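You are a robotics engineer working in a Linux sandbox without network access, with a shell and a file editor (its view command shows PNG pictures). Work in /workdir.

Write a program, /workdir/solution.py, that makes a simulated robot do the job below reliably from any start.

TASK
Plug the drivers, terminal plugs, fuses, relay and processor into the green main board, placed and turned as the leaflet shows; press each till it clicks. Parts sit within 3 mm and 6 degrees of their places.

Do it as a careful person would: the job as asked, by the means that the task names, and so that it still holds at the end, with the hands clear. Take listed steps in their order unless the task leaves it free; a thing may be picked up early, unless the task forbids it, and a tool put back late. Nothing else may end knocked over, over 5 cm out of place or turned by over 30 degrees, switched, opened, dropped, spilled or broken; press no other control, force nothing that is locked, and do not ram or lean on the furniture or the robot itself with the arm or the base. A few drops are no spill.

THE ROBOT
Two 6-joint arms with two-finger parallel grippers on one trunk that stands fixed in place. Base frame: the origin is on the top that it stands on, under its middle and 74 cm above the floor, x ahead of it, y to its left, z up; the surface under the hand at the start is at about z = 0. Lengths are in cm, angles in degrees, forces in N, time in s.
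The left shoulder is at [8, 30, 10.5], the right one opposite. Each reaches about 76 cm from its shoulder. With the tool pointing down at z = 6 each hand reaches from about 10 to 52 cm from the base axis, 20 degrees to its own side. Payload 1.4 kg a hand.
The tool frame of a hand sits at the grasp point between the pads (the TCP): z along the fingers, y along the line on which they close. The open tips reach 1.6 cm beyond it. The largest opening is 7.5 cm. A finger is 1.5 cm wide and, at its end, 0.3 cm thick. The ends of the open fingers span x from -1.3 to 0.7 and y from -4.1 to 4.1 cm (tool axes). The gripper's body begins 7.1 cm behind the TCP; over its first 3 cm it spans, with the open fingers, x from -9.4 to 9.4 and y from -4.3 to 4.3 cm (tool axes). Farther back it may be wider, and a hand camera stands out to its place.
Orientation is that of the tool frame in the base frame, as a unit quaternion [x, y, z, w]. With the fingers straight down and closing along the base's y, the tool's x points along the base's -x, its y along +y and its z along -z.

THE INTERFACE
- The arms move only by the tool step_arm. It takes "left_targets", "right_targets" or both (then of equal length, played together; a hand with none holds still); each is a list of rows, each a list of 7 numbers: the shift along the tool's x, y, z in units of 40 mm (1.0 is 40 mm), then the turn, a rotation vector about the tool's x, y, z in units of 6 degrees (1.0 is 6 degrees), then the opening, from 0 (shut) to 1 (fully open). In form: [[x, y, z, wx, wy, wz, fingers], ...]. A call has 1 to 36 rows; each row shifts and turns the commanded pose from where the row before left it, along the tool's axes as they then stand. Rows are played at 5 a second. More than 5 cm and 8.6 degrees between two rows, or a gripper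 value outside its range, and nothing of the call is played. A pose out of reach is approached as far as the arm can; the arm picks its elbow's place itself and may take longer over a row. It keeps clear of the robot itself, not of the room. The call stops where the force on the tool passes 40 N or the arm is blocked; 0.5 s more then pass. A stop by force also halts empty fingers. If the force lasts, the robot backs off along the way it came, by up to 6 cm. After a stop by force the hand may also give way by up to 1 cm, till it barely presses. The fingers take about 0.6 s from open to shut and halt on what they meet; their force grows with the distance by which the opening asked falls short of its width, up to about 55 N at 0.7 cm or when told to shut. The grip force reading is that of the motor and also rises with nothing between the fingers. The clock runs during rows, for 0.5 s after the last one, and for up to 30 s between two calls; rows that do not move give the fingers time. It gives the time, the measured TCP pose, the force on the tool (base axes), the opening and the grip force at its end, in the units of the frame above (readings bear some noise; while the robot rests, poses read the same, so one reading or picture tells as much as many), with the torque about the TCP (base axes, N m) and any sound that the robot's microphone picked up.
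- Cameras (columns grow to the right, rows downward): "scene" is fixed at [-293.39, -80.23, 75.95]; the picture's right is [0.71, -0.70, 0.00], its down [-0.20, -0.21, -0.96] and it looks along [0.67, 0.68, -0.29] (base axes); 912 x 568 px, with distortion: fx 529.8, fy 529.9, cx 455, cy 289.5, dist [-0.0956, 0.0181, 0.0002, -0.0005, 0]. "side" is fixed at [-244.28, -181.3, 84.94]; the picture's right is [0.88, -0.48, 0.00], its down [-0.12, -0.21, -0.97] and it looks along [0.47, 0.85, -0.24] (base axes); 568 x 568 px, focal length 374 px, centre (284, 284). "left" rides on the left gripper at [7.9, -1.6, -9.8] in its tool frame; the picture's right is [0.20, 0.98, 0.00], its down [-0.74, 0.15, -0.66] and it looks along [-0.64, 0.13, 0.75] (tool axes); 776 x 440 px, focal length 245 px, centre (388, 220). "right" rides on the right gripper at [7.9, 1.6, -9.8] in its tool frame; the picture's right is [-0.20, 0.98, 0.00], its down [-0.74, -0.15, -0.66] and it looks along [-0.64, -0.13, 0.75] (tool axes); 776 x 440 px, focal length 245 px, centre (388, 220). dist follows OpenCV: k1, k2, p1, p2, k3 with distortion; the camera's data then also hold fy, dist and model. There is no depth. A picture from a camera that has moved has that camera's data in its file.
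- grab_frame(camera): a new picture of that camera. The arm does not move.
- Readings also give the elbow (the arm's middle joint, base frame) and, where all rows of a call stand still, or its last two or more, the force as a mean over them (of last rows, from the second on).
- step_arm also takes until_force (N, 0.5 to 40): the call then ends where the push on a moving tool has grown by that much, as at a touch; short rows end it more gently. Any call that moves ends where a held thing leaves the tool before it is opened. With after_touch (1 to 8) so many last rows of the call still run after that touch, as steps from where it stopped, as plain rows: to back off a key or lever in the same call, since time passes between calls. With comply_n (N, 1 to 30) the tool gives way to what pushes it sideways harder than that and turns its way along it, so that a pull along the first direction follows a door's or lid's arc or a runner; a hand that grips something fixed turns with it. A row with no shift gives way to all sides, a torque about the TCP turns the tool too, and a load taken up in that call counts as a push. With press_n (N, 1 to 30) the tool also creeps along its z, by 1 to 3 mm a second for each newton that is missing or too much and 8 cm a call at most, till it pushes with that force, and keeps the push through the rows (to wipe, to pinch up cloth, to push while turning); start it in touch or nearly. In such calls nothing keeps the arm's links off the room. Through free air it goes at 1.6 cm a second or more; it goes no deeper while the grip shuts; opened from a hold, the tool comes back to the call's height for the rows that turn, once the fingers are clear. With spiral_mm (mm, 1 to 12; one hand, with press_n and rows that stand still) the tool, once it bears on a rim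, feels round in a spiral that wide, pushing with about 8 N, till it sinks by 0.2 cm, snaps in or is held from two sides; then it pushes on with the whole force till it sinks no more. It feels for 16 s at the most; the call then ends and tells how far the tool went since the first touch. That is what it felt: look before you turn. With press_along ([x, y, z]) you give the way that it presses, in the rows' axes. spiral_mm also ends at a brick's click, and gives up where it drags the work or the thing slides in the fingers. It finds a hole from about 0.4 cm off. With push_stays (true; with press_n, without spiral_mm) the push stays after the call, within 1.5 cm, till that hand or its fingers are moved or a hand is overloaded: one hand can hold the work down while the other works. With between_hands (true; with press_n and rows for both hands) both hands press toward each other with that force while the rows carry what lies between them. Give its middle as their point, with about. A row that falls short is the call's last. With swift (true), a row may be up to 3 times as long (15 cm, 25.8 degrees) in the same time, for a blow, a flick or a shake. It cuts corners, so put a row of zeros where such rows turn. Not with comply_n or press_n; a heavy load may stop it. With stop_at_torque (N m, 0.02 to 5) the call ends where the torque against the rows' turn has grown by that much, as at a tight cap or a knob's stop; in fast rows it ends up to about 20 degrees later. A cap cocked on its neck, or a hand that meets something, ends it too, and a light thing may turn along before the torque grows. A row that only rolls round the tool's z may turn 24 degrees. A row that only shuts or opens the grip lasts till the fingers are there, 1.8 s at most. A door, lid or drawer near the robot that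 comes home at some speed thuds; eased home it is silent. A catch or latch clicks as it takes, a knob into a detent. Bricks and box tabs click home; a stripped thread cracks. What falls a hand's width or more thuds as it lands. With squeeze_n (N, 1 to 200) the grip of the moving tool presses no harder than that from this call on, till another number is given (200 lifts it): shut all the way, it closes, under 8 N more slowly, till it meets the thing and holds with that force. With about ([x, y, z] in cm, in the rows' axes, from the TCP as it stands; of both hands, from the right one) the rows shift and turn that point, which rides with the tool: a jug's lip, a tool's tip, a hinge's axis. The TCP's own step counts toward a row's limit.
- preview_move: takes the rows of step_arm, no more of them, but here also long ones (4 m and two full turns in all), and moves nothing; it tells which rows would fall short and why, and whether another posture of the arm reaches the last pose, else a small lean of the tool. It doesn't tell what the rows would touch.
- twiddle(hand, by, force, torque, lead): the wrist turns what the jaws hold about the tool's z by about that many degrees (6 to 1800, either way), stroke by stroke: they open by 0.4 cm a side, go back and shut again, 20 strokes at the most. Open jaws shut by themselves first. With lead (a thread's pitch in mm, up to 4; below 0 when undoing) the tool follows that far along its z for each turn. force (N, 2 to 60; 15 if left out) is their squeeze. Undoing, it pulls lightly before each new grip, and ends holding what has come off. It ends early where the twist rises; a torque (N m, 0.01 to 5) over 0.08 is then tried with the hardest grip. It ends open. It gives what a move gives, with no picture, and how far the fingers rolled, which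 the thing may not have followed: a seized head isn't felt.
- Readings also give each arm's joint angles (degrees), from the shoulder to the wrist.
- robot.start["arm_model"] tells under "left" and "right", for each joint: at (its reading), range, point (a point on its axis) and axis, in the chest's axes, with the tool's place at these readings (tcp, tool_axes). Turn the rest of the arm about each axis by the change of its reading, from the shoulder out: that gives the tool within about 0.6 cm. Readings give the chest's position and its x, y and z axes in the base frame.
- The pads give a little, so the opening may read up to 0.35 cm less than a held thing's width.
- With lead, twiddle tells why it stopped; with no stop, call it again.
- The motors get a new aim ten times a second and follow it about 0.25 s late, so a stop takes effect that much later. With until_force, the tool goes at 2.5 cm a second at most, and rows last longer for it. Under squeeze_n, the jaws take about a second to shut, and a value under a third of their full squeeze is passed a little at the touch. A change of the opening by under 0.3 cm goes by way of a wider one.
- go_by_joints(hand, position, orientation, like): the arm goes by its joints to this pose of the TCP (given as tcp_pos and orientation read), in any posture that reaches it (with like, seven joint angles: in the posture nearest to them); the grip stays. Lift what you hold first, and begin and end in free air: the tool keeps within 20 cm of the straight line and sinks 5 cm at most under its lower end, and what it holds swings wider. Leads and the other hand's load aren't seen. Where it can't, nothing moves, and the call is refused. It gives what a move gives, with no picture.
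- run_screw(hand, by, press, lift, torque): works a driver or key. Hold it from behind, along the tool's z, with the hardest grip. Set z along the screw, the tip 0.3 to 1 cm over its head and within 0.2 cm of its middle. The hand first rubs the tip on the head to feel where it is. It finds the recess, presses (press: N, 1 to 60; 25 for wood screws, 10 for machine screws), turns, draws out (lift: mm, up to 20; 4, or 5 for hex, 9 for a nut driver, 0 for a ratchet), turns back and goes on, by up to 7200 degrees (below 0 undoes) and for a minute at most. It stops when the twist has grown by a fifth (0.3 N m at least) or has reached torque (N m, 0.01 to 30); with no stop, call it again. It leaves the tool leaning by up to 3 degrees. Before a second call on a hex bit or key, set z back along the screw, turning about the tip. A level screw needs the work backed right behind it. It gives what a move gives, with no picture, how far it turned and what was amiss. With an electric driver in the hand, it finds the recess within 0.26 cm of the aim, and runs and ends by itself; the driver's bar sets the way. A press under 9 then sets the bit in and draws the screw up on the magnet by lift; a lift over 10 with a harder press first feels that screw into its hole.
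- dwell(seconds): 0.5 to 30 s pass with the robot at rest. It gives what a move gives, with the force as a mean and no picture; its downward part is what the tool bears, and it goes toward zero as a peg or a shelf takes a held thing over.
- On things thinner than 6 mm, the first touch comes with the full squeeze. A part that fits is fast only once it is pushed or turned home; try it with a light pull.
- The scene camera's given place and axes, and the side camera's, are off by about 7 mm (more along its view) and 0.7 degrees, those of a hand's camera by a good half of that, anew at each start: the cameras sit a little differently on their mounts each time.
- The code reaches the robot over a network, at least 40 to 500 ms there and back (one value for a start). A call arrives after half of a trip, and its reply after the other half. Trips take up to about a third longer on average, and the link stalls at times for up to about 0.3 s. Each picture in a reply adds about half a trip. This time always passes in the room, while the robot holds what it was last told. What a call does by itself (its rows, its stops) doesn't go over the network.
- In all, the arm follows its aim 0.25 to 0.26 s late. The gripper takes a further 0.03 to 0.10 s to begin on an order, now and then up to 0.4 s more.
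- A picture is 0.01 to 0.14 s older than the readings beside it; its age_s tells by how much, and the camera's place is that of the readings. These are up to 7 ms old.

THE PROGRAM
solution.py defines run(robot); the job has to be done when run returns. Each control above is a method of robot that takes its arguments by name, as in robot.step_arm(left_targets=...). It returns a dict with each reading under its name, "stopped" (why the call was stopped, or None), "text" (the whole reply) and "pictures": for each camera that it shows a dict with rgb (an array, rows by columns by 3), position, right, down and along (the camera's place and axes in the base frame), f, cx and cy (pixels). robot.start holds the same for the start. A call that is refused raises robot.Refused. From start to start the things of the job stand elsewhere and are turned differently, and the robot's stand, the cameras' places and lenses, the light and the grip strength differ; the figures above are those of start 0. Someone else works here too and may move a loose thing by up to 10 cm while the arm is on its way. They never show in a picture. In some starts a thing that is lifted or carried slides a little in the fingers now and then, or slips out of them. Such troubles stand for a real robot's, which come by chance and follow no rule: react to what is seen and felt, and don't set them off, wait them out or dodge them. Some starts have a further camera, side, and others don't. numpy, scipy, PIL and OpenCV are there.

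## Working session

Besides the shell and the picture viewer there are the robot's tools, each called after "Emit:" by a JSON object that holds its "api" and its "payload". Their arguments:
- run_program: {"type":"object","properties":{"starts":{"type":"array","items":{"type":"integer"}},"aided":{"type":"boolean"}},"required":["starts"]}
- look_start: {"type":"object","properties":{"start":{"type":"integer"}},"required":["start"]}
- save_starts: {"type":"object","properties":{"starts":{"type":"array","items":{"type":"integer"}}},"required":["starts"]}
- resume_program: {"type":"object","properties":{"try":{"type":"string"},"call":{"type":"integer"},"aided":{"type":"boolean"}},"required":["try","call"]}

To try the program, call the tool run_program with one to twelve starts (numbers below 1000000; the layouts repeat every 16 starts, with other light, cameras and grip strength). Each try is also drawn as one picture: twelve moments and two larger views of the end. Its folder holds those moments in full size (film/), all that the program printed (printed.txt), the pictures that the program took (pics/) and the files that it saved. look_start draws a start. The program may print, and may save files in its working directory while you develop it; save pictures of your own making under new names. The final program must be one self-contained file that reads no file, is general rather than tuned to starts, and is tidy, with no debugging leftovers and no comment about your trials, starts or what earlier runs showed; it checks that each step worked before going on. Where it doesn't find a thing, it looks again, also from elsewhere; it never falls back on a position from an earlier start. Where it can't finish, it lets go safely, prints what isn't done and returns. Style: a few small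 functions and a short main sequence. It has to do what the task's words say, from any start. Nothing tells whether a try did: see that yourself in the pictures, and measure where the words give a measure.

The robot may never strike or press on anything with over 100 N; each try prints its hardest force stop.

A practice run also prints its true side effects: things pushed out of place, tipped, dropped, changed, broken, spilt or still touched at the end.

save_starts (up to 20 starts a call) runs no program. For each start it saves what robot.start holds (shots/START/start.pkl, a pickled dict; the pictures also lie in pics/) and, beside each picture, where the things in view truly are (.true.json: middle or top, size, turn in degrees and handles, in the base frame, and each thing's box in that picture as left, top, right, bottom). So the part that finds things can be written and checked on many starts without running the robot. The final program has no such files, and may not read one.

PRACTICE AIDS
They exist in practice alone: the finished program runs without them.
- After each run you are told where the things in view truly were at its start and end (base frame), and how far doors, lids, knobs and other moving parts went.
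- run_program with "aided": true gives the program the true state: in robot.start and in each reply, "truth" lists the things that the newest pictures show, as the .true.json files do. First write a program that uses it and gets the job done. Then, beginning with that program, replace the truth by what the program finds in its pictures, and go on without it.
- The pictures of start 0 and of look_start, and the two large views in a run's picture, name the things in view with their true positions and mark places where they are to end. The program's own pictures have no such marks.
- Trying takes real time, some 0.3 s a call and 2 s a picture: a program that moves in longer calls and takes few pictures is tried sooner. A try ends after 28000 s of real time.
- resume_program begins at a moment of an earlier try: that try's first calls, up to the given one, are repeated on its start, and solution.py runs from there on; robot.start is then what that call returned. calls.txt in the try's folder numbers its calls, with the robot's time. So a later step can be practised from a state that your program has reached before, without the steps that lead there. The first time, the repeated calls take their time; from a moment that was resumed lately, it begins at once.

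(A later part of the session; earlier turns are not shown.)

View /workdir/pics/a.png

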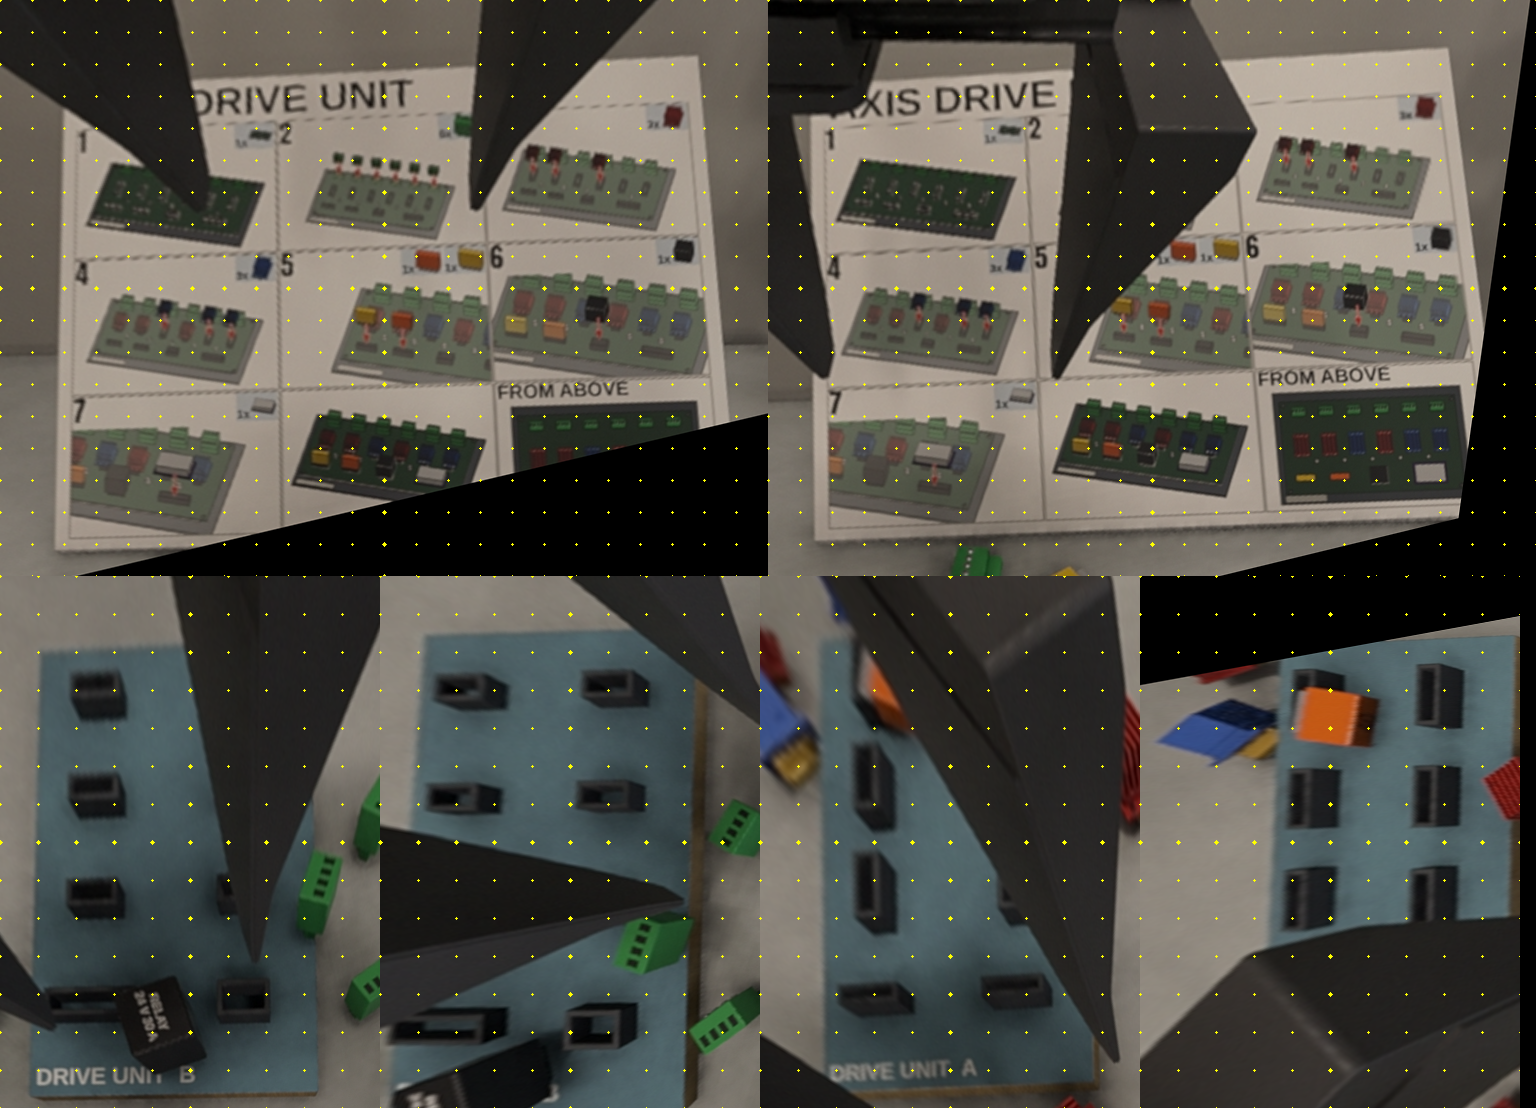

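```bash
cd /workdir && ls -la . src exp runs && cat build.py src/dev.py
```

```text
.:
total 96
drwxr-xr-x 10 agent agent 4096 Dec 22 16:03 .
drwxr-xr-x 22 root  root  4096 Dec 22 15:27 ..
-rw-r--r--  1 agent agent 1012 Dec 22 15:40 ba.py
-rw-r--r--  1 agent agent 1605 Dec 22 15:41 bm.py
-rwxr-xr-x  1 agent agent  417 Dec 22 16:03 build.py
-rw-r--r--  1 agent agent 1821 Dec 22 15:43 calib.py
-rw-r--r--  1 agent agent  565 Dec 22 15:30 crop.py
drwxr-xr-x  2 agent agent 4096 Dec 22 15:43 d4
drwxr-xr-x  2 agent agent 4096 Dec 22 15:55 d5
drwxr-xr-x  2 agent agent 4096 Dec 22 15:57 exp
-rw-r--r--  1 agent agent  817 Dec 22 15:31 k0.py
-rw-r--r--  1 agent agent 1951 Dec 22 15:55 km.py
-rw-r--r--  1 agent agent  572 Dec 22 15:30 lay.py
drwxr-xr-x  2 agent agent 4096 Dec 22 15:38 pics
-rw-r--r--  1 agent agent 3908 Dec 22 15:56 pm.py
drwxr-xr-x  8 agent agent 4096 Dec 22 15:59 runs
drwxr-xr-x 18 agent agent 4096 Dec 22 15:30 shots
-rwxr-xr-x  1 agent agent  844 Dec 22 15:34 show.py
-rw-r--r--  1 agent agent 5383 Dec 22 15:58 solution.py
drwxr-xr-x  2 agent agent 4096 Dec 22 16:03 src
drwxr-xr-x  3 agent agent 4096 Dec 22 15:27 start0
-rw-r--r--  1 agent agent 1106 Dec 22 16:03 t.py

exp:
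total 28
drwxr-xr-x  2 agent agent 4096 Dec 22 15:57 .
drwxr-xr-x 10 agent agent 4096 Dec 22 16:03 ..
-rw-r--r--  1 agent agent 1156 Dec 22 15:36 base.py
-rw-r--r--  1 agent agent 1215 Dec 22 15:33 p1.py
-rw-r--r--  1 agent agent 1129 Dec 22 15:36 p2.py
-rw-r--r--  1 agent agent 1894 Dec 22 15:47 p3.py
-rw-r--r--  1 agent agent 1564 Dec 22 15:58 p4.py

runs:
total 32
drwxr-xr-x  8 agent agent 4096 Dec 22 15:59 .
drwxr-xr-x 10 agent agent 4096 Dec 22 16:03 ..
drwxr-xr-x  3 agent agent 4096 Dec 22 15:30 002_start1
drwxr-xr-x  4 agent agent 4096 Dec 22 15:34 003_start0
drwxr-xr-x  4 agent agent 4096 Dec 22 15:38 004_start0
drwxr-xr-x  4 agent agent 4096 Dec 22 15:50 005_start15
drwxr-xr-x  4 agent agent 4096 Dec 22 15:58 006_start0
drwxr-xr-x  4 agent agent 4096 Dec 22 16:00 007_start0

src:
total 36
drwxr-xr-x  2 agent agent 4096 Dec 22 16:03 .
drwxr-xr-x 10 agent agent 4096 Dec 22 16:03 ..
-rw-r--r--  1 agent agent 1626 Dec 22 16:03 dev.py
-rw-r--r--  1 agent agent 2663 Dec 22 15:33 kin0.py
-rw-r--r--  1 agent agent 2439 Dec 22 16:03 s1_geom.py
-rw-r--r--  1 agent agent 7956 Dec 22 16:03 s3_arm.py
-rw-r--r--  1 agent agent 5694 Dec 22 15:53 vis0.py
#!/usr/bin/env python3
"""build.py [final | exp/file.py]: dev builds append the recording harness"""
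import sys,glob
a=sys.argv[1:]
s=''.join(open(f).read() for f in sorted(glob.glob('/workdir/src/s[0-9]_*.py')))
if a!=['final']: s+='\n'+''.join(open(f).read() for f in a)+open('/workdir/src/dev.py').read()
open('/workdir/solution.py','w').write(s);compile(s,'solution.py','exec');print(len(s.splitlines()),'lines')

import pickle, time, traceback, builtins
np.set_printoptions(precision=2,suppress=True,linewidth=200)
TRUTH={};REC=[];LOG=[]
def log(*a):
    LOG.append(f'[{len(REC)}] '+' '.join(str(np.round(x,2)) if isinstance(x,(float,np.floating)) else str(x) for x in a))
    if ECHO: builtins.print(LOG[-1])
ECHO=False
class Recorder:
    def __init__(s,robot):
        s.robot=robot;s.start=robot.start;s.Refused=robot.Refused
    def __getattr__(s,name):
        def call(**kw):
            try: r=getattr(s.robot,name)(**kw)
            except s.Refused as e:
                REC.append((name,kw,{'refused':str(e)}));log('REFUSED',name,e);raise
            c={k:v for k,v in r.items() if k!='pictures'}
            c['pictures']={k:{a:b for a,b in p.items() if a!='rgb'} for k,p in r['pictures'].items()}
            REC.append((name,kw,c))
            if r.get('truth'): TRUTH['now']=r['truth']
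            extra=[l for l in r['text'].splitlines() if not l.startswith(('t:','left_','right_','chest','taken','left joints','right joints'))]
            if extra: log('SAYS',' | '.join(extra))
            return r
        return call
_run=run
def run(robot):
    t=time.time()
    try: _run(Recorder(robot))
    except Exception: log(traceback.format_exc());print(LOG[-1][-600:])
    finally:
        st={k:v for k,v in robot.start.items() if k!='pictures'};st['pictures']={k:{a:b for a,b in p.items() if a!='rgb'} for k,p in robot.start['pictures'].items()}
        pickle.dump((st,REC),open('rec.pkl','wb'));open('log.txt','w').write('\n'.join(LOG)+'\n')
        print('real %.0f s, cpu %.0f s'%(time.time()-t,time.process_time()))
```

```bash
cd /workdir && cat src/s1_geom.py src/s3_arm.py
```

```text
"""Plugs the sixteen parts of the axis drive unit into its main board.

The hand cameras find every thing by comparing pictures with box models. The main board also serves to
calibrate the arm. Each part is gripped, laid down anew if it lies badly, lined up over its socket by sight,
pressed home and checked. Lengths are in cm, angles in degrees, poses are 4 x 4 matrices in the base frame.
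"""
from dataclasses import dataclass, field
from functools import cache
from itertools import product

import cv2
import numpy as np
from scipy.optimize import least_squares
from scipy.spatial.transform import Rotation


class Setback(Exception):
    """A step did not work out; the part has to be looked at afresh."""


# ---------------------------------------------------------------- poses

def shift(x=0., y=0., z=0.):
    offset = np.stack(np.broadcast_arrays(x, y, z), -1)
    pose = np.tile(np.eye(4), offset.shape[:-1] + (1, 1))
    pose[..., :3, 3] = offset
    return pose


def spin(axis, angle):
    i, j = {'x': (1, 2), 'y': (2, 0), 'z': (0, 1)}[axis]
    cos, sin = np.cos(np.radians(angle)), np.sin(np.radians(angle))
    pose = shift(0 * cos)
    pose[..., i, i], pose[..., i, j], pose[..., j, i], pose[..., j, j] = cos, -sin, sin, cos
    return pose


def from_vector(vector):
    """The pose of a shift and a rotation vector."""
    pose = shift(*vector[:3])
    pose[:3, :3] = Rotation.from_rotvec(vector[3:], degrees=True).as_matrix()
    return pose


def inverse(pose):
    return np.linalg.inv(pose)


def carry(pose, points):
    return np.asarray(points) @ np.swapaxes(pose[..., :3, :3], -1, -2) + pose[..., None, :3, 3]


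def gap(a, b):
    """Shift and rotation vector, along the outer axes, that lead from pose a to pose b."""
    return np.r_[b[:3, 3] - a[:3, 3], Rotation.from_matrix(b[:3, :3] @ a[:3, :3].T).as_rotvec(degrees=True)]


def nudge(pose, vector):
    """The opposite of gap."""
    return shift(*pose[:3, 3]) @ from_vector(vector) @ shift(*-pose[:3, 3]) @ pose


def angle_between(a, b):
    return np.degrees(np.arccos(np.clip(((a[..., :3, :3] * b[..., :3, :3]).sum((-1, -2)) - 1) / 2, -1, 1)))


def distance(a, b):
    return np.linalg.norm(a[..., :3, 3] - b[..., :3, 3], axis=-1)


def heading(vector):
    return np.degrees(np.arctan2(vector[..., 1], vector[..., 0]))


def combinations(*ranges):
    return [grid.ravel() for grid in np.meshgrid(*ranges, indexing='ij')]


DOWN = spin('y', 180)


# ---------------------------------------------------------------- the arm

JOINT_LOW = np.array([-140, -80, 22, -86, 5, -116])
JOINT_HIGH = np.array([140, 112, 165, 86, 175, 116])
UPPER_ARM, FOREARM, WRIST = 26.4, np.array([24.5, 6.]), 7.4
FLANGE = DOWN @ shift(4.4, 0, 16.62)
FULL_OPENING = 7.5
# Cross sections of a finger from its tip back: z, least x, greatest x, thickness.
FINGER = np.array([(1.6, -.55, .55, .25), (.5, -1.4, .6, .6), (-.7, -2.3, .65, .95), (-2, -3.4, .7, 1.6),
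                   (-3.3, -4.6, .8, 2.4), (-5.1, -6.8, .85, 3.9), (-6.3, -9.5, .9, 4.6)])
# What the readings miss: joint offsets, joint sag per cm of lever, the camera's mount, the arm's foot.
ERROR_SPREAD = np.r_[[2.] * 6, 1e-4, .01, .02, .05, .05, 1e-4, [.45] * 3, [.35] * 3, [.3] * 3, .7, .7, .05]


def finger_points(width):
    """Corners of both fingers in the tool frame, by finger and cross section."""
    return np.array([[[(x, side * (width / 2 + y), z) for x in (x0, x1) for y in (0, thick)]
                      for z, x0, x1, thick in FINGER] for side in (-1, 1)])


class Arm:
    """One arm: its kinematics as read and as calibrated, and its moves."""

    def __init__(self, robot, name):
        self.robot, self.name, self.reply = robot, name, robot.start
        self.side = 1 if name == 'left' else -1
        self.foot = np.array([6., 30. * self.side, 10.5])
        self.aim, self.opening = self.reading(), FULL_OPENING
        self.given_mount = inverse(self.aim) @ camera_pose(robot.start['pictures'][name])
        self.errors = np.zeros(len(ERROR_SPREAD))

    def reading(self):
        pose = shift(*self.reply[self.name + '_tcp_pos'])
        pose[:3, :3] = Rotation.from_quat(self.reply[self.name + '_orientation']).as_matrix()
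        return pose

    def width(self):
        return self.reply[self.name + '_grip_width']

    def joints(self):
        return self.solve(self.reading())

    def mount(self):
        return self.given_mount @ from_vector(self.errors[12:18])

    def links(self, q):
        """The frames of the six links as read; the last is the tool."""
        a, b, c, d, e, f = np.moveaxis(q, -1, 0)
        frames = [shift(*self.foot) @ spin('z', -self.side * a)]
        for step in (shift(2) @ spin('y', b), shift(z=UPPER_ARM) @ spin('y', c - 90),
                     shift(FOREARM[0], 0, FOREARM[1]) @ spin('y', d - 90),
                     shift(z=-WRIST) @ spin('x', self.side * (e - 90)), spin('z', self.side * f) @ FLANGE):
            frames.append(frames[-1] @ step)
        return frames

    def solve(self, pose):
        """The joint angles at which the tool reads this pose; beyond reach the elbow comes out straight."""
        wrist = shift(*-self.foot) @ pose @ inverse(FLANGE)
        turn = heading(wrist[..., :3, 3])
        m = spin('z', -turn) @ wrist
        pitch, lean = np.arctan2(m[..., 0, 2], m[..., 2, 2]), np.arcsin(np.clip(-m[..., 1, 2], -1, 1))
        x, z = m[..., 0, 3] - 2 + WRIST * np.sin(pitch), m[..., 2, 3] + WRIST * np.cos(pitch)
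        fore = np.hypot(*FOREARM)
        bend = np.arccos(np.clip((x * x + z * z - UPPER_ARM ** 2 - fore ** 2) / (2 * UPPER_ARM * fore), -1, 1))
        shoulder = np.degrees(np.arctan2(x, z) - np.arctan2(fore * np.sin(bend), UPPER_ARM + fore * np.cos(bend)))
        elbow = np.degrees(bend) + heading(FOREARM)
        return np.stack([-self.side * turn, shoulder, elbow, np.degrees(pitch) - shoulder - elbow + 180,
                         90 + self.side * np.degrees(lean), self.side * heading(m[..., 1, 1::-1])], -1)

    def deflection(self, q):
        """By how much the joints truly stand off their readings."""
        frames = self.links(q)
        hand = carry(frames[5], [(-4.4, 0, -9)])[..., 0, :]
        levers = [np.cross(hand - frame[..., :3, 3], frame[..., :3, axis])[..., 2]
                  for frame, axis in zip(frames, (2, 1, 1, 1, 0, 2))]
        return self.errors[:6] + self.errors[6:12] * np.stack(levers, -1)

    def tool(self, q=None):
        """Where the tool truly is at these joint readings, or now."""
        q = self.joints() if q is None else q
        return self.stance() @ self.links(q + self.deflection(q))[5]

    def stance(self):
        return shift(*self.foot) @ from_vector(self.errors[18:]) @ shift(*-self.foot)

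    def posture(self, pose):
        """The joint readings at which the tool truly has this pose."""
        q = self.solve(inverse(self.stance()) @ pose)
        return q - self.deflection(q)

    def leeway(self, pose):
        """Degrees left to the nearest joint stop at this pose; below 0 it is out of reach."""
        q = self.posture(pose)
        return np.minimum(q - JOINT_LOW, JOINT_HIGH - q).min(-1)

    def outline(self, q, width):
        """Points on the fingertips, and points on the rest of the hand and on the wrist."""
        fingers = finger_points(width)
        fingers = np.concatenate([fingers, (fingers[:, :, :2] + fingers[:, :, 2:]) / 2], 2)
        camera = carry(self.mount(), list(product((-1.5, 1.5), (-1.5, 1.5), (-2.2, 0))))
        housing = [*product((-9.6, -4.4, 1), (-4.5, 0, 4.5), (-6.3, -9.2)),
                   *product((-7, -1.8), (-2.6, 2.6), (-13, -17, -21))]
        tool, wrist = self.tool(q), self.links(q)[3]
        hand = carry(tool, np.vstack([fingers[:, 3:].reshape(-1, 3), camera, housing]))
        motor = carry(wrist, list(product((-3, 4, 10), (-3, 3), (-10, 0))))
        return carry(tool, fingers[:, :3].reshape(-1, 3)), np.concatenate([hand, motor], -2)

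    def play(self, poses, **options):
        """Commands a row for each pose (as read); tells whether all of them were played."""
        for first in range(0, len(poses), 36):
            rows = []
            for pose in poses[first:first + 36]:
                step = gap(np.eye(4), inverse(self.aim) @ pose) / [4, 4, 4, 6, 6, 6]
                rows.append([*step.tolist(), float(self.opening / FULL_OPENING)])
                self.aim = pose
            self.reply = self.robot.step_arm(**{self.name + '_targets': rows}, **options)
            if self.reply['stopped']:
                self.aim = self.reading()
                return False
        return True

    def spaced(self, postures, stride):
        """Poses (as read) along straight joint moves through the postures, a row apart."""
        corners = [self.solve(self.aim), *postures]
        line = np.vstack([np.linspace(a, b, 60) for a, b in zip(corners, corners[1:])])
        poses = self.links(line)[5]
        rows = np.maximum(distance(poses[1:], poses[:-1]) / stride, angle_between(poses[1:], poses[:-1]) / 8)
        rows = np.r_[0, np.cumsum(np.maximum(rows, np.abs(np.diff(line, axis=0)).max(1) / 14))]
        marks = np.linspace(0, rows[-1], int(rows[-1]) + 2)[1:]
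        return list(self.links(np.stack([np.interp(marks, rows, joint) for joint in line.T], 1))[5])

    def follow(self, postures, stride=4.):
        if not self.play(self.spaced(postures, stride)):
            raise Setback(self.reply['stopped'])

    def slide(self, pose, stride=1.5):
        """A short straight move to a true pose."""
        start = self.tool(self.solve(self.aim))
        self.follow([self.posture(nudge(start, gap(start, pose) * share)) for share in (1 / 3, 2 / 3, 1)], stride)

    def settle(self, pose, within):
        """Brings the tool exactly to a true pose nearby; a fading quiver frees the joints from their friction."""
        target = pose
        for _ in range(3):
            quiver = np.outer([0, .5, -.45, .4, -.35, .25, 0], [1, 1, -1, 1, 1, 1])
            if not self.play(self.links(self.posture(target) + quiver)[5]):
                raise Setback(self.reply['stopped'])
            if distance(self.tool(), pose) < within:
                return
            target = nudge(target, .8 * np.clip(gap(self.tool(), pose), -.8, .8))

    def grip(self, opening, **options):
        self.opening = min(opening, FULL_OPENING)
        self.play([self.aim], **options)
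```

```bash
cd /workdir && cat src/vis0.py pm.py bm.py show.py lay.py
```

```text
F,CX,CY,W,H=244.6,387.5,219.5,776,440
PAINT=dict(plate=(.55,.55,.6),pcb=(.2,.42,.26),red=(.85,.22,.2),blue=(.22,.38,.85),yellow=(1.1,.9,.12),orange=(1.2,.55,.14),
  green=(.28,.8,.32),black=(.13,.13,.14),metal=(.9,.9,.92),white=(1.3,1.3,1.3),purple=(.33,.2,.5),teal=(.52,.72,.85),wood=(.55,.43,.27),gold=(.9,.7,.3),grey=(.25,.25,.27))
NAMES=list(PAINT);RGB=np.float32(list(PAINT.values()))
CORNERS=np.array([[i,j,k] for i in(0,1) for j in(0,1) for k in(0,1)])
def box(paint,x,y,w,d,z0,z1): return [x-w/2,y-d/2,z0,x+w/2,y+d/2,z1,NAMES.index(paint)]
def frame(paint,x,y,w,d,z0,z1,t=.25):
    return [box(paint,x+s*(w-t)/2,y,t,d,z0,z1) for s in(-1,1)]+[box(paint,x,y+s*(d-t)/2,w,t,z0,z1) for s in(-1,1)]
def corners(m): return np.where(CORNERS,m[:,None,3:6],m[:,None,:3])
def apply(T,p): return p@T[:3,:3].T+T[:3,3]
def project(p): return p[...,:2]/np.maximum(p[...,2:],.5)*F+[CX,CY]
def campose(p): return pose(Rot.from_matrix(np.array([p['right'],p['down'],p['along']]).T).as_matrix(),p['position'])
def blur(a,s): return cv2.GaussianBlur(a,(0,0),s)
def window(m,T,margin):
    uv=project(apply(T,corners(m))).reshape(-1,2)
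    return (*np.clip(uv.min(0)-margin,0,[W-8,H-8]).astype(int),*np.clip(uv.max(0)+margin+1,8,[W,H]).astype(int))
def render(m,T,win,k):
    x0,y0,x1,y1=win
    u=np.float32((x0-.5+(np.arange((x1-x0)*k)+.5)/k-CX)/F);v=np.float32((y0-.5+(np.arange((y1-y0)*k)+.5)/k-CY)/F)
    R=np.float32(T[:3,:3])[:,:,None,None]
    slope=1/(R[0]*u+(R[1]*v[:,None]+R[2])+1e-12)
    eye=inv(T)[:3,3]
    depth=np.full(slope.shape[1:],1e3,np.float32);face=np.full(depth.shape,-1,np.int16)
    uv=(project(apply(T,corners(m)))-[x0-.5,y0-.5])*k
    for b,(a0,b0),(a1,b1) in zip(m,np.maximum(uv.min(1),0).astype(int),np.maximum(uv.max(1)+1,0).astype(int)):
        s=slope[:,b0:b1,a0:a1]
        if not s.size: continue
        p,q=np.float32(b[:3]-eye)[:,None,None]*s,np.float32(b[3:6]-eye)[:,None,None]*s
        near=np.minimum(p,q);t=near.max(0)
        hit=(t<=np.maximum(p,q).min(0))&(t<depth[b0:b1,a0:a1])&(t>0)
        np.copyto(depth[b0:b1,a0:a1],t,where=hit)
        np.copyto(face[b0:b1,a0:a1],np.where(near[2]==t,np.int16(2),near[1]==t)+np.int16(3*b[6]),where=hit)
    return depth,face
def shrink(a,k): return a if k==1 else cv2.resize(a,None,fx=1/k,fy=1/k,interpolation=cv2.INTER_AREA)
def grow(a,n): return cv2.dilate(a,np.ones((2*n+1,2*n+1),np.uint8))
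def smooth(a,w,s): return blur(a*w[...,None],s)/(blur(w,s)[...,None]+1e-6)
PSF=.75
def paint(C,face,back,k,alpha=None):
    im=shrink(C[face],k);alpha=shrink(np.float32(face>=0),k)
    return blur(im+(1-alpha)[...,None]*back,PSF)
def synth(obs,ok,face,k):
    alpha=shrink(np.float32(face>=0),k)
    back=smooth(obs,(1-grow(np.float32(alpha>0),2))*ok,2.5)
    C=np.vstack([np.repeat(RGB,3,0),np.zeros((1,3),np.float32)])
    lab=face[k//2::k,k//2::k];use=(lab>=0)&(ok>0);lab=lab[use];n=np.bincount(lab,minlength=len(C))
    for _ in range(3):
        res=(obs-paint(C,face,back,k))[use]
        C+=np.stack([np.bincount(lab,res[:,c],len(C)) for c in range(3)],1)/(n[:,None]+8)
    return paint(C,face,back,k),C,back
def flow(depth,win,k,pivot,reach):
    z=-grow(-depth[k//2::k,k//2::k],reach);z=np.where(depth[k//2::k,k//2::k]<900,depth[k//2::k,k//2::k],z)
    return z
def jac(img,z,sel,win,pivot):
    gx,gy=(cv2.Sobel(img,-1,*d,scale=1/8)[sel] for d in((1,0),(0,1)))
    v,u=np.nonzero(sel);ray=np.stack([(u+win[0]-CX)/F,(v+win[1]-CY)/F,np.ones(len(u))],1);zz=z[sel][:,None]
    g=np.stack([gx,gy,-gx*ray[:,:1]-gy*ray[:,1:2]],2)*(F/zz)[...,None]
    return -np.concatenate([g,np.cross((ray*zz-pivot)[:,None],g)],2)
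def nudge(T,d,pivot):
    R=Rot.from_rotvec(d[3:]).as_matrix();return pose(R,pivot-R@pivot+d[:3])@T
def fit(img,ok,m,T,blurs,k,out=None):
    for s in blurs:
        win=window(m,T,8);sl=np.s_[win[1]:win[3],win[0]:win[2]];obs=img[sl]
        depth,face=render(m,T,win,k);syn,C,back=synth(obs,ok[sl],face,k)
        z=flow(depth,win,k,None,3);w=np.float32(z<900)*ok[sl]
        band=lambda a:smooth(a,w,s)-smooth(a,w,3*s+2)
        sb=band(syn);res=band(obs)-sb
        sel=(w>0)&(grow(np.abs(sb).sum(2),2)>.06)
        J=jac(sb,z,sel,win,T[:3,3]);r=res[sel];d=np.zeros(6)
        for _ in range(3):
            e=((r-J@d)**2).sum(1);wt=1/(1+e/(3*np.median(e)+.25*grow((sb**2).sum(2),2)[sel]))
            Jw=(J*wt[:,None,None]).reshape(-1,6);A=Jw.T@J.reshape(-1,6)
            d=np.linalg.solve(A+1e-6*np.eye(6),Jw.T@r.ravel())
        T=nudge(T,d,T[:3,3])
        if out is not None: out.append((d,float(np.sqrt(np.mean(e))),obs,syn,w))
    return T
def balance(rgb):
    im=np.float32(rgb);px=im[:260:4,::4].reshape(-1,3);v=px.mean(1)
    g=px[(np.ptp(px,axis=1)<.3*v)&(v>70)]
    return im/np.median(g,0)
def finger_mask(h,w=7.5,pad=10):
    m=np.zeros((H,W),np.uint8);E=inv(cam_in_tool(h))
    for s in(-1,1):
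        P=np.array([[x,s*(w/2+y),z] for x,y,z in[(.3,0,1.6),(-.5,0,1.6),(0,.3,1.6),(2.8,0,-5.5),(-2.8,0,-5.5),(2.8,1.5,-5.5),(-2.8,1.5,-5.5),(2.8,0,-7.5),(-2.8,0,-7.5),(2.8,1.5,-7.5)]])
        cv2.fillConvexPoly(m,cv2.convexHull(np.int32(project(apply(E,P)))),1)
    m[320:,180:600]=1
    return np.float32(1-grow(m,pad))
def main_board():
    m=[box('plate',0,0,30,18,0,.6),box('pcb',0,0,28,15,1.64,1.8)]
    for i,c in enumerate('red red blue red blue blue'.split()):
        x=(i-2.5)*4.4
        m+=[box(c,x,.4,2.94,4.24,1.8,1.81)]+frame('black',x,.4,1.12,3.12,1.8,2.66,.23)+frame('green',x,5.8,2.38,1.18,1.8,2.7,.23)
    for x,c in((-10.8,'yellow'),(-5.4,'orange')): m+=[box(c,x,-4.8,3.84,1.85,1.8,1.81)]+frame('black',x,-4.8,2.9,.7,1.8,2.66,.23)
    m+=frame('black',.8,-4.8,2.3,1.5,1.8,2.66,.23)+frame('black',8.8,-4.8,4.32,1.1,1.8,2.66,.23)
    return np.array(m)
BOARD=main_board()
exec(open('src/kin0.py').read());exec(open('src/vis0.py').read());exec(open('calib.py').read())
from types import SimpleNamespace as NS
L4=pickle.load(open('runs/004_start0/log.pkl','rb'));L5=pickle.load(open('runs/005_start15/log.pkl','rb'));ok=finger_mask('left',pad=12)
def plug(p):
    p=NS(**p);m=[box('green',0,0,p.w,p.d,p.z0,p.z1),box('green',0,0,p.tw,p.td,p.tz,p.z0)]
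    for i in range(4):
        x=(i-1.5)*p.pitch;m+=[box('black',x,p.hy,p.hw,p.hd,p.z1,p.z1+.01),box('metal',x,-p.d/2,p.sw,.1,p.sz-p.sw/2,p.sz+p.sw/2)]
    return np.array(m)
def driver(c):
  def f(p):
    p=NS(**p);m=[box(c,0,0,p.w,p.d,p.z0,p.z1),box('gold',0,0,.6,2.6,0,p.z0),box(c,0,0,6*p.pitch+p.t,p.l,p.z1,p.z2)]
    m+=[box(c,i*p.pitch,0,p.t,p.l,p.z2,p.z3 if abs(i)==3 else p.z4) for i in range(-3,4)]
    m+=[box('black',i*p.cx,s*p.cy,.3,.18,p.z1,p.z1+.05) for i in(-1,0,1) for s in(-1,1)]
    return np.array(m)
  return f
def fuse(p):
    p=NS(**p);return np.array([box('yellow',0,0,p.w,p.d,p.z0,p.z1),box('metal',0,0,p.tw,p.td,p.tz,p.z0)])
def relay(p):
    p=NS(**p);return np.array([box('black',0,0,p.w,p.d,p.z0,p.z1),box('black',0,0,p.tw,p.td,p.tz,p.z0),box('white',0,p.y1,p.w1,p.h1,p.z1,p.z1+.01),box('white',0,p.y2,p.w2,p.h1,p.z1,p.z1+.01)])
def cpu(p):
    p=NS(**p);return np.array([box('purple',0,0,p.w,p.d,p.z0,p.z1),box('gold',0,0,3.8,.6,0,p.z0),box('metal',0,0,p.cw,p.cd,p.z1,p.z2)]+[box('red',0,p.ty-i*p.th,p.tw*(1-i/3.5),p.th,p.z2,p.z2+.01) for i in range(4)])
def start(l,c,R,h): return inv(campose(l['pic']))@pose(R,np.array(c)-R@[0,0,h/2])
def snap(img,m,T):
    best=None
    for sc in(.96,1,1.04):
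        T1=T.copy();T1[:3,3]*=sc
        win=window(m,T1,4);d,f=render(m,T1,win,1);C=np.vstack([np.repeat(RGB,3,0),np.ones((1,3),np.float32)*.8]);t=C[f]
        x0,y0=max(win[0]-35,0),max(win[1]-35,0);r=cv2.matchTemplate(img[y0:win[3]+35,x0:win[2]+35],t,cv2.TM_SQDIFF)/t.size
        v,_,(x,y),_=cv2.minMaxLoc(r)
        T1[:2,3]+=np.array([x+x0-win[0],y+y0-win[1]])*T1[2,3]/F
        if best is None or v<best[0]:best=(v,T1)
    return best[1]
jobs={
'plug':(plug,dict(w=2.2,d=1.4,z0=.8,z1=2.6,tw=1.8,td=.6,tz=0,pitch=.51,hy=.1,hw=.3,hd=.45,sw=.35,sz=1.9),['w','z1'],[(L4[i],(16.5,-5.5,1.3),rz(104)) for i in range(39,44)]+[(L5[i],(48.6,12.4,1.3),rz(-18)) for i in range(58,62)]+[(L5[58],(42.4,3.9,1.3),rz(-155))],2.6),
'red':(driver('red'),dict(w=2.4,d=3.6,z0=.8,z1=.96,z2=1.3,z3=2.2,z4=2.45,pitch=.32,t=.12,l=2.6,cx=.7,cy=1.55),['d','z4'],[(L4[i],(43.5,45.5,1.2),rz(-7)) for i in range(24,28)]+[(L5[i],(51.3,17.8,1.2),rz(58)) for i in range(58,62)],2.45),
'fuse':(fuse,dict(w=2.9,d=.9,z0=.8,z1=2.9,tw=2.4,td=.2,tz=0),['w','z1','td'],[(L5[i],(52.6,12.3,.45),rz(-163)@rx(90)) for i in (60,61)]+[(L4[i],(55.5,11.6,.45),rz(167)@rx(90)) for i in (20,22)],2.9),
'relay':(relay,dict(w=2.8,d=2.8,z0=.8,z1=3.25,tw=1.8,td=1,tz=0,y1=.3,y2=-.3,w1=1.7,w2=2.3,h1=.4),['w','z1'],[(L4[i],(15.8,10,2.62),rz(153)) for i in range(32,36)]+[(L5[i],(34.8,-11.5,1.4),rz(58)@rx(90)) for i in range(62,65)],3.25),
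'cpu':(cpu,dict(w=5.2,d=3.4,z0=.8,z1=.96,z2=2.05,cw=4.4,cd=2.8,ty=-.25,th=.2,tw=.75),['w','z2'],[(L4[i],(12,14.4,1.03),rz(-156)) for i in (33,34,36,37,38)],2.05)}
rows=[]
for name,(make,P,fixed,vs,h) in jobs.items():
    V=[]
    for l,c,R in vs:
        img=balance(l['pic']['rgb']);T=snap(img,make(P),start(l,c,R,h));V.append([img,ok,fit(img,ok,make(P),T,(2,2,1,1,1,.6),2)])
    import io,contextlib
    b=io.StringIO()
    with contextlib.redirect_stdout(b): calib(V,make,P,[k for k in P if k not in fixed],3,8,h=.02,blurs=(1,.6,.6))
    print(name,b.getvalue().splitlines()[-1])
    ims=[]
    for img,_,T in V:
        out=[];fit(img,ok,make(P),T,(.6,),3,out);ims.append(np.vstack([cv2.resize(a,(170,130),interpolation=cv2.INTER_CUBIC)[::-1,::-1] for a in out[0][2:4]]))
    rows.append(np.hstack(ims+[ims[0]*0]*(10-len(ims))))
cv2.imwrite('pics/a.png',np.uint8(np.clip(np.vstack(rows)[...,::-1]*190,0,255)))
exec(open('src/kin0.py').read());exec(open('src/vis0.py').read())
P0=dict(zb=.4,pw=28,pd=15,py=0,zp=1.9,zs=2.7,zg=2.7,pitch=4.4,ty=5.8,tw=2.5,td=1.3,dy=.6,qw=2.9,qd=4.2,dw=1.25,dd=3.45,f1=-10.5,f2=-5.3,fy=-4.6,gw=3.7,gd=1.8,fw=3.0,fd=.85,rx=.8,ry=-4.6,rw=2.3,rd=1.5,cx=9,cy=-4.6,cw=4.3,cd=1.1,t=.24,tg=.24)
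def board(p):
    globals().update({'_'+k:v for k,v in p.items()})
    m=[box('plate',0,0,30,18,0,_zb),box('pcb',0,_py,_pw,_pd,_zp-.16,_zp)]
    for i,c in enumerate('red red blue red blue blue'.split()):
        x=(i-2.5)*_pitch
        m+=[box(c,x,_dy,_qw,_qd,_zp,_zp+.01)]+frame('black',x,_dy,_dw,_dd,_zp,_zs,_t)+frame('green',x,_ty,_tw,_td,_zp,_zg,_tg)
    for x,c in((_f1,'yellow'),(_f2,'orange')): m+=[box(c,x,_fy,_gw,_gd,_zp,_zp+.01)]+frame('black',x,_fy,_fw,_fd,_zp,_zs,_t)
    m+=frame('black',_rx,_ry,_rw,_rd,_zp,_zs,_t)+frame('black',_cx,_cy,_cw,_cd,_zp,_zs,_t)
    return np.array(m)
if __name__=='__main__':
    L=pickle.load(open('runs/004_start0/log.pkl','rb'));B=pose(rz(133),[39.7,21.1,0]);ok=finger_mask('left');Ts={};ims=[]
    for i in range(12,24):
        T0=inv(campose(L[i]['pic']))@B;out=[];t=time.time()
        T=fit(balance(L[i]['pic']['rgb']),ok,board(P0),T0,(6,6,4,4,3,2,2,1,1,.6,.6),1,out);Ts[i]=T
        print(i,'%.1fs'%(time.time()-t),diff(campose(L[i]['pic']),B@inv(T)),out[-1][0],round(out[-1][1],3))
        if i in(13,19,22):
            o,s,w=out[-1][2:];im=np.hstack([o*(.5+.5*w[...,None]),s])[:300];ims.append(cv2.copyMakeBorder(im,0,0,0,1552-im.shape[1],0))
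    cv2.imwrite('pics/a.png',np.vstack(ims)[...,::-1]*180);pickle.dump(Ts,open('d4/Ts.pkl','wb'))
#!/usr/bin/env python3
# show.py out scale cols [rot] file[:x0,y0,x1,y1] ...
import sys,cv2,numpy as np
out,sc,cols=sys.argv[1],float(sys.argv[2]),int(sys.argv[3]);a=sys.argv[4:]
rot=a[0]=='rot'
if rot:a=a[1:]
ims=[]
for f in a:
    f,*c=f.split(':');im=cv2.imread(f)
    if c:
        x0,y0,x1,y1=map(int,c[0].split(','));im=im[y0:y1,x0:x1]
    if rot: im=im[::-1,::-1]
    im=cv2.resize(im,None,fx=sc,fy=sc,interpolation=cv2.INTER_CUBIC if sc>1 else cv2.INTER_AREA)
    cv2.putText(im,f.split('/')[-1][:-4],(3,12),0,.45,(255,255,0),1)
    ims.append(im)
H=max(i.shape[0] for i in ims);W=max(i.shape[1] for i in ims)
ims=[cv2.copyMakeBorder(i,0,H-i.shape[0],0,W-i.shape[1],0) for i in ims]
while len(ims)%cols: ims.append(ims[0]*0)
cv2.imwrite('/workdir/pics/'+out+'.png',np.vstack([np.hstack(ims[i:i+cols]) for i in range(0,len(ims),cols)]))
import json,glob,pickle
for s in range(16):
    f=glob.glob(f'shots/{s}/pics/*.true.json')
    th=json.load(open(f[0]))['things']
    st=pickle.load(open(f'shots/{s}/start.pkl','rb'))
    print('== start',s,'L',st['left_tcp_pos'],'R',st['right_tcp_pos'],{c:(list(map(float,p['position'].round(0))),p['f'],p['rgb'].shape[:2]) for c,p in st['pictures'].items()})
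    for t in th:
        print('  ',t['name'][:22].ljust(22),t['centre'],t['yaw'],t['tilt'],t['foot_top_z'], {k:v for k,v in t.items() if k not in('name','centre','yaw','tilt','foot_top_z','size','box')} or '')
```

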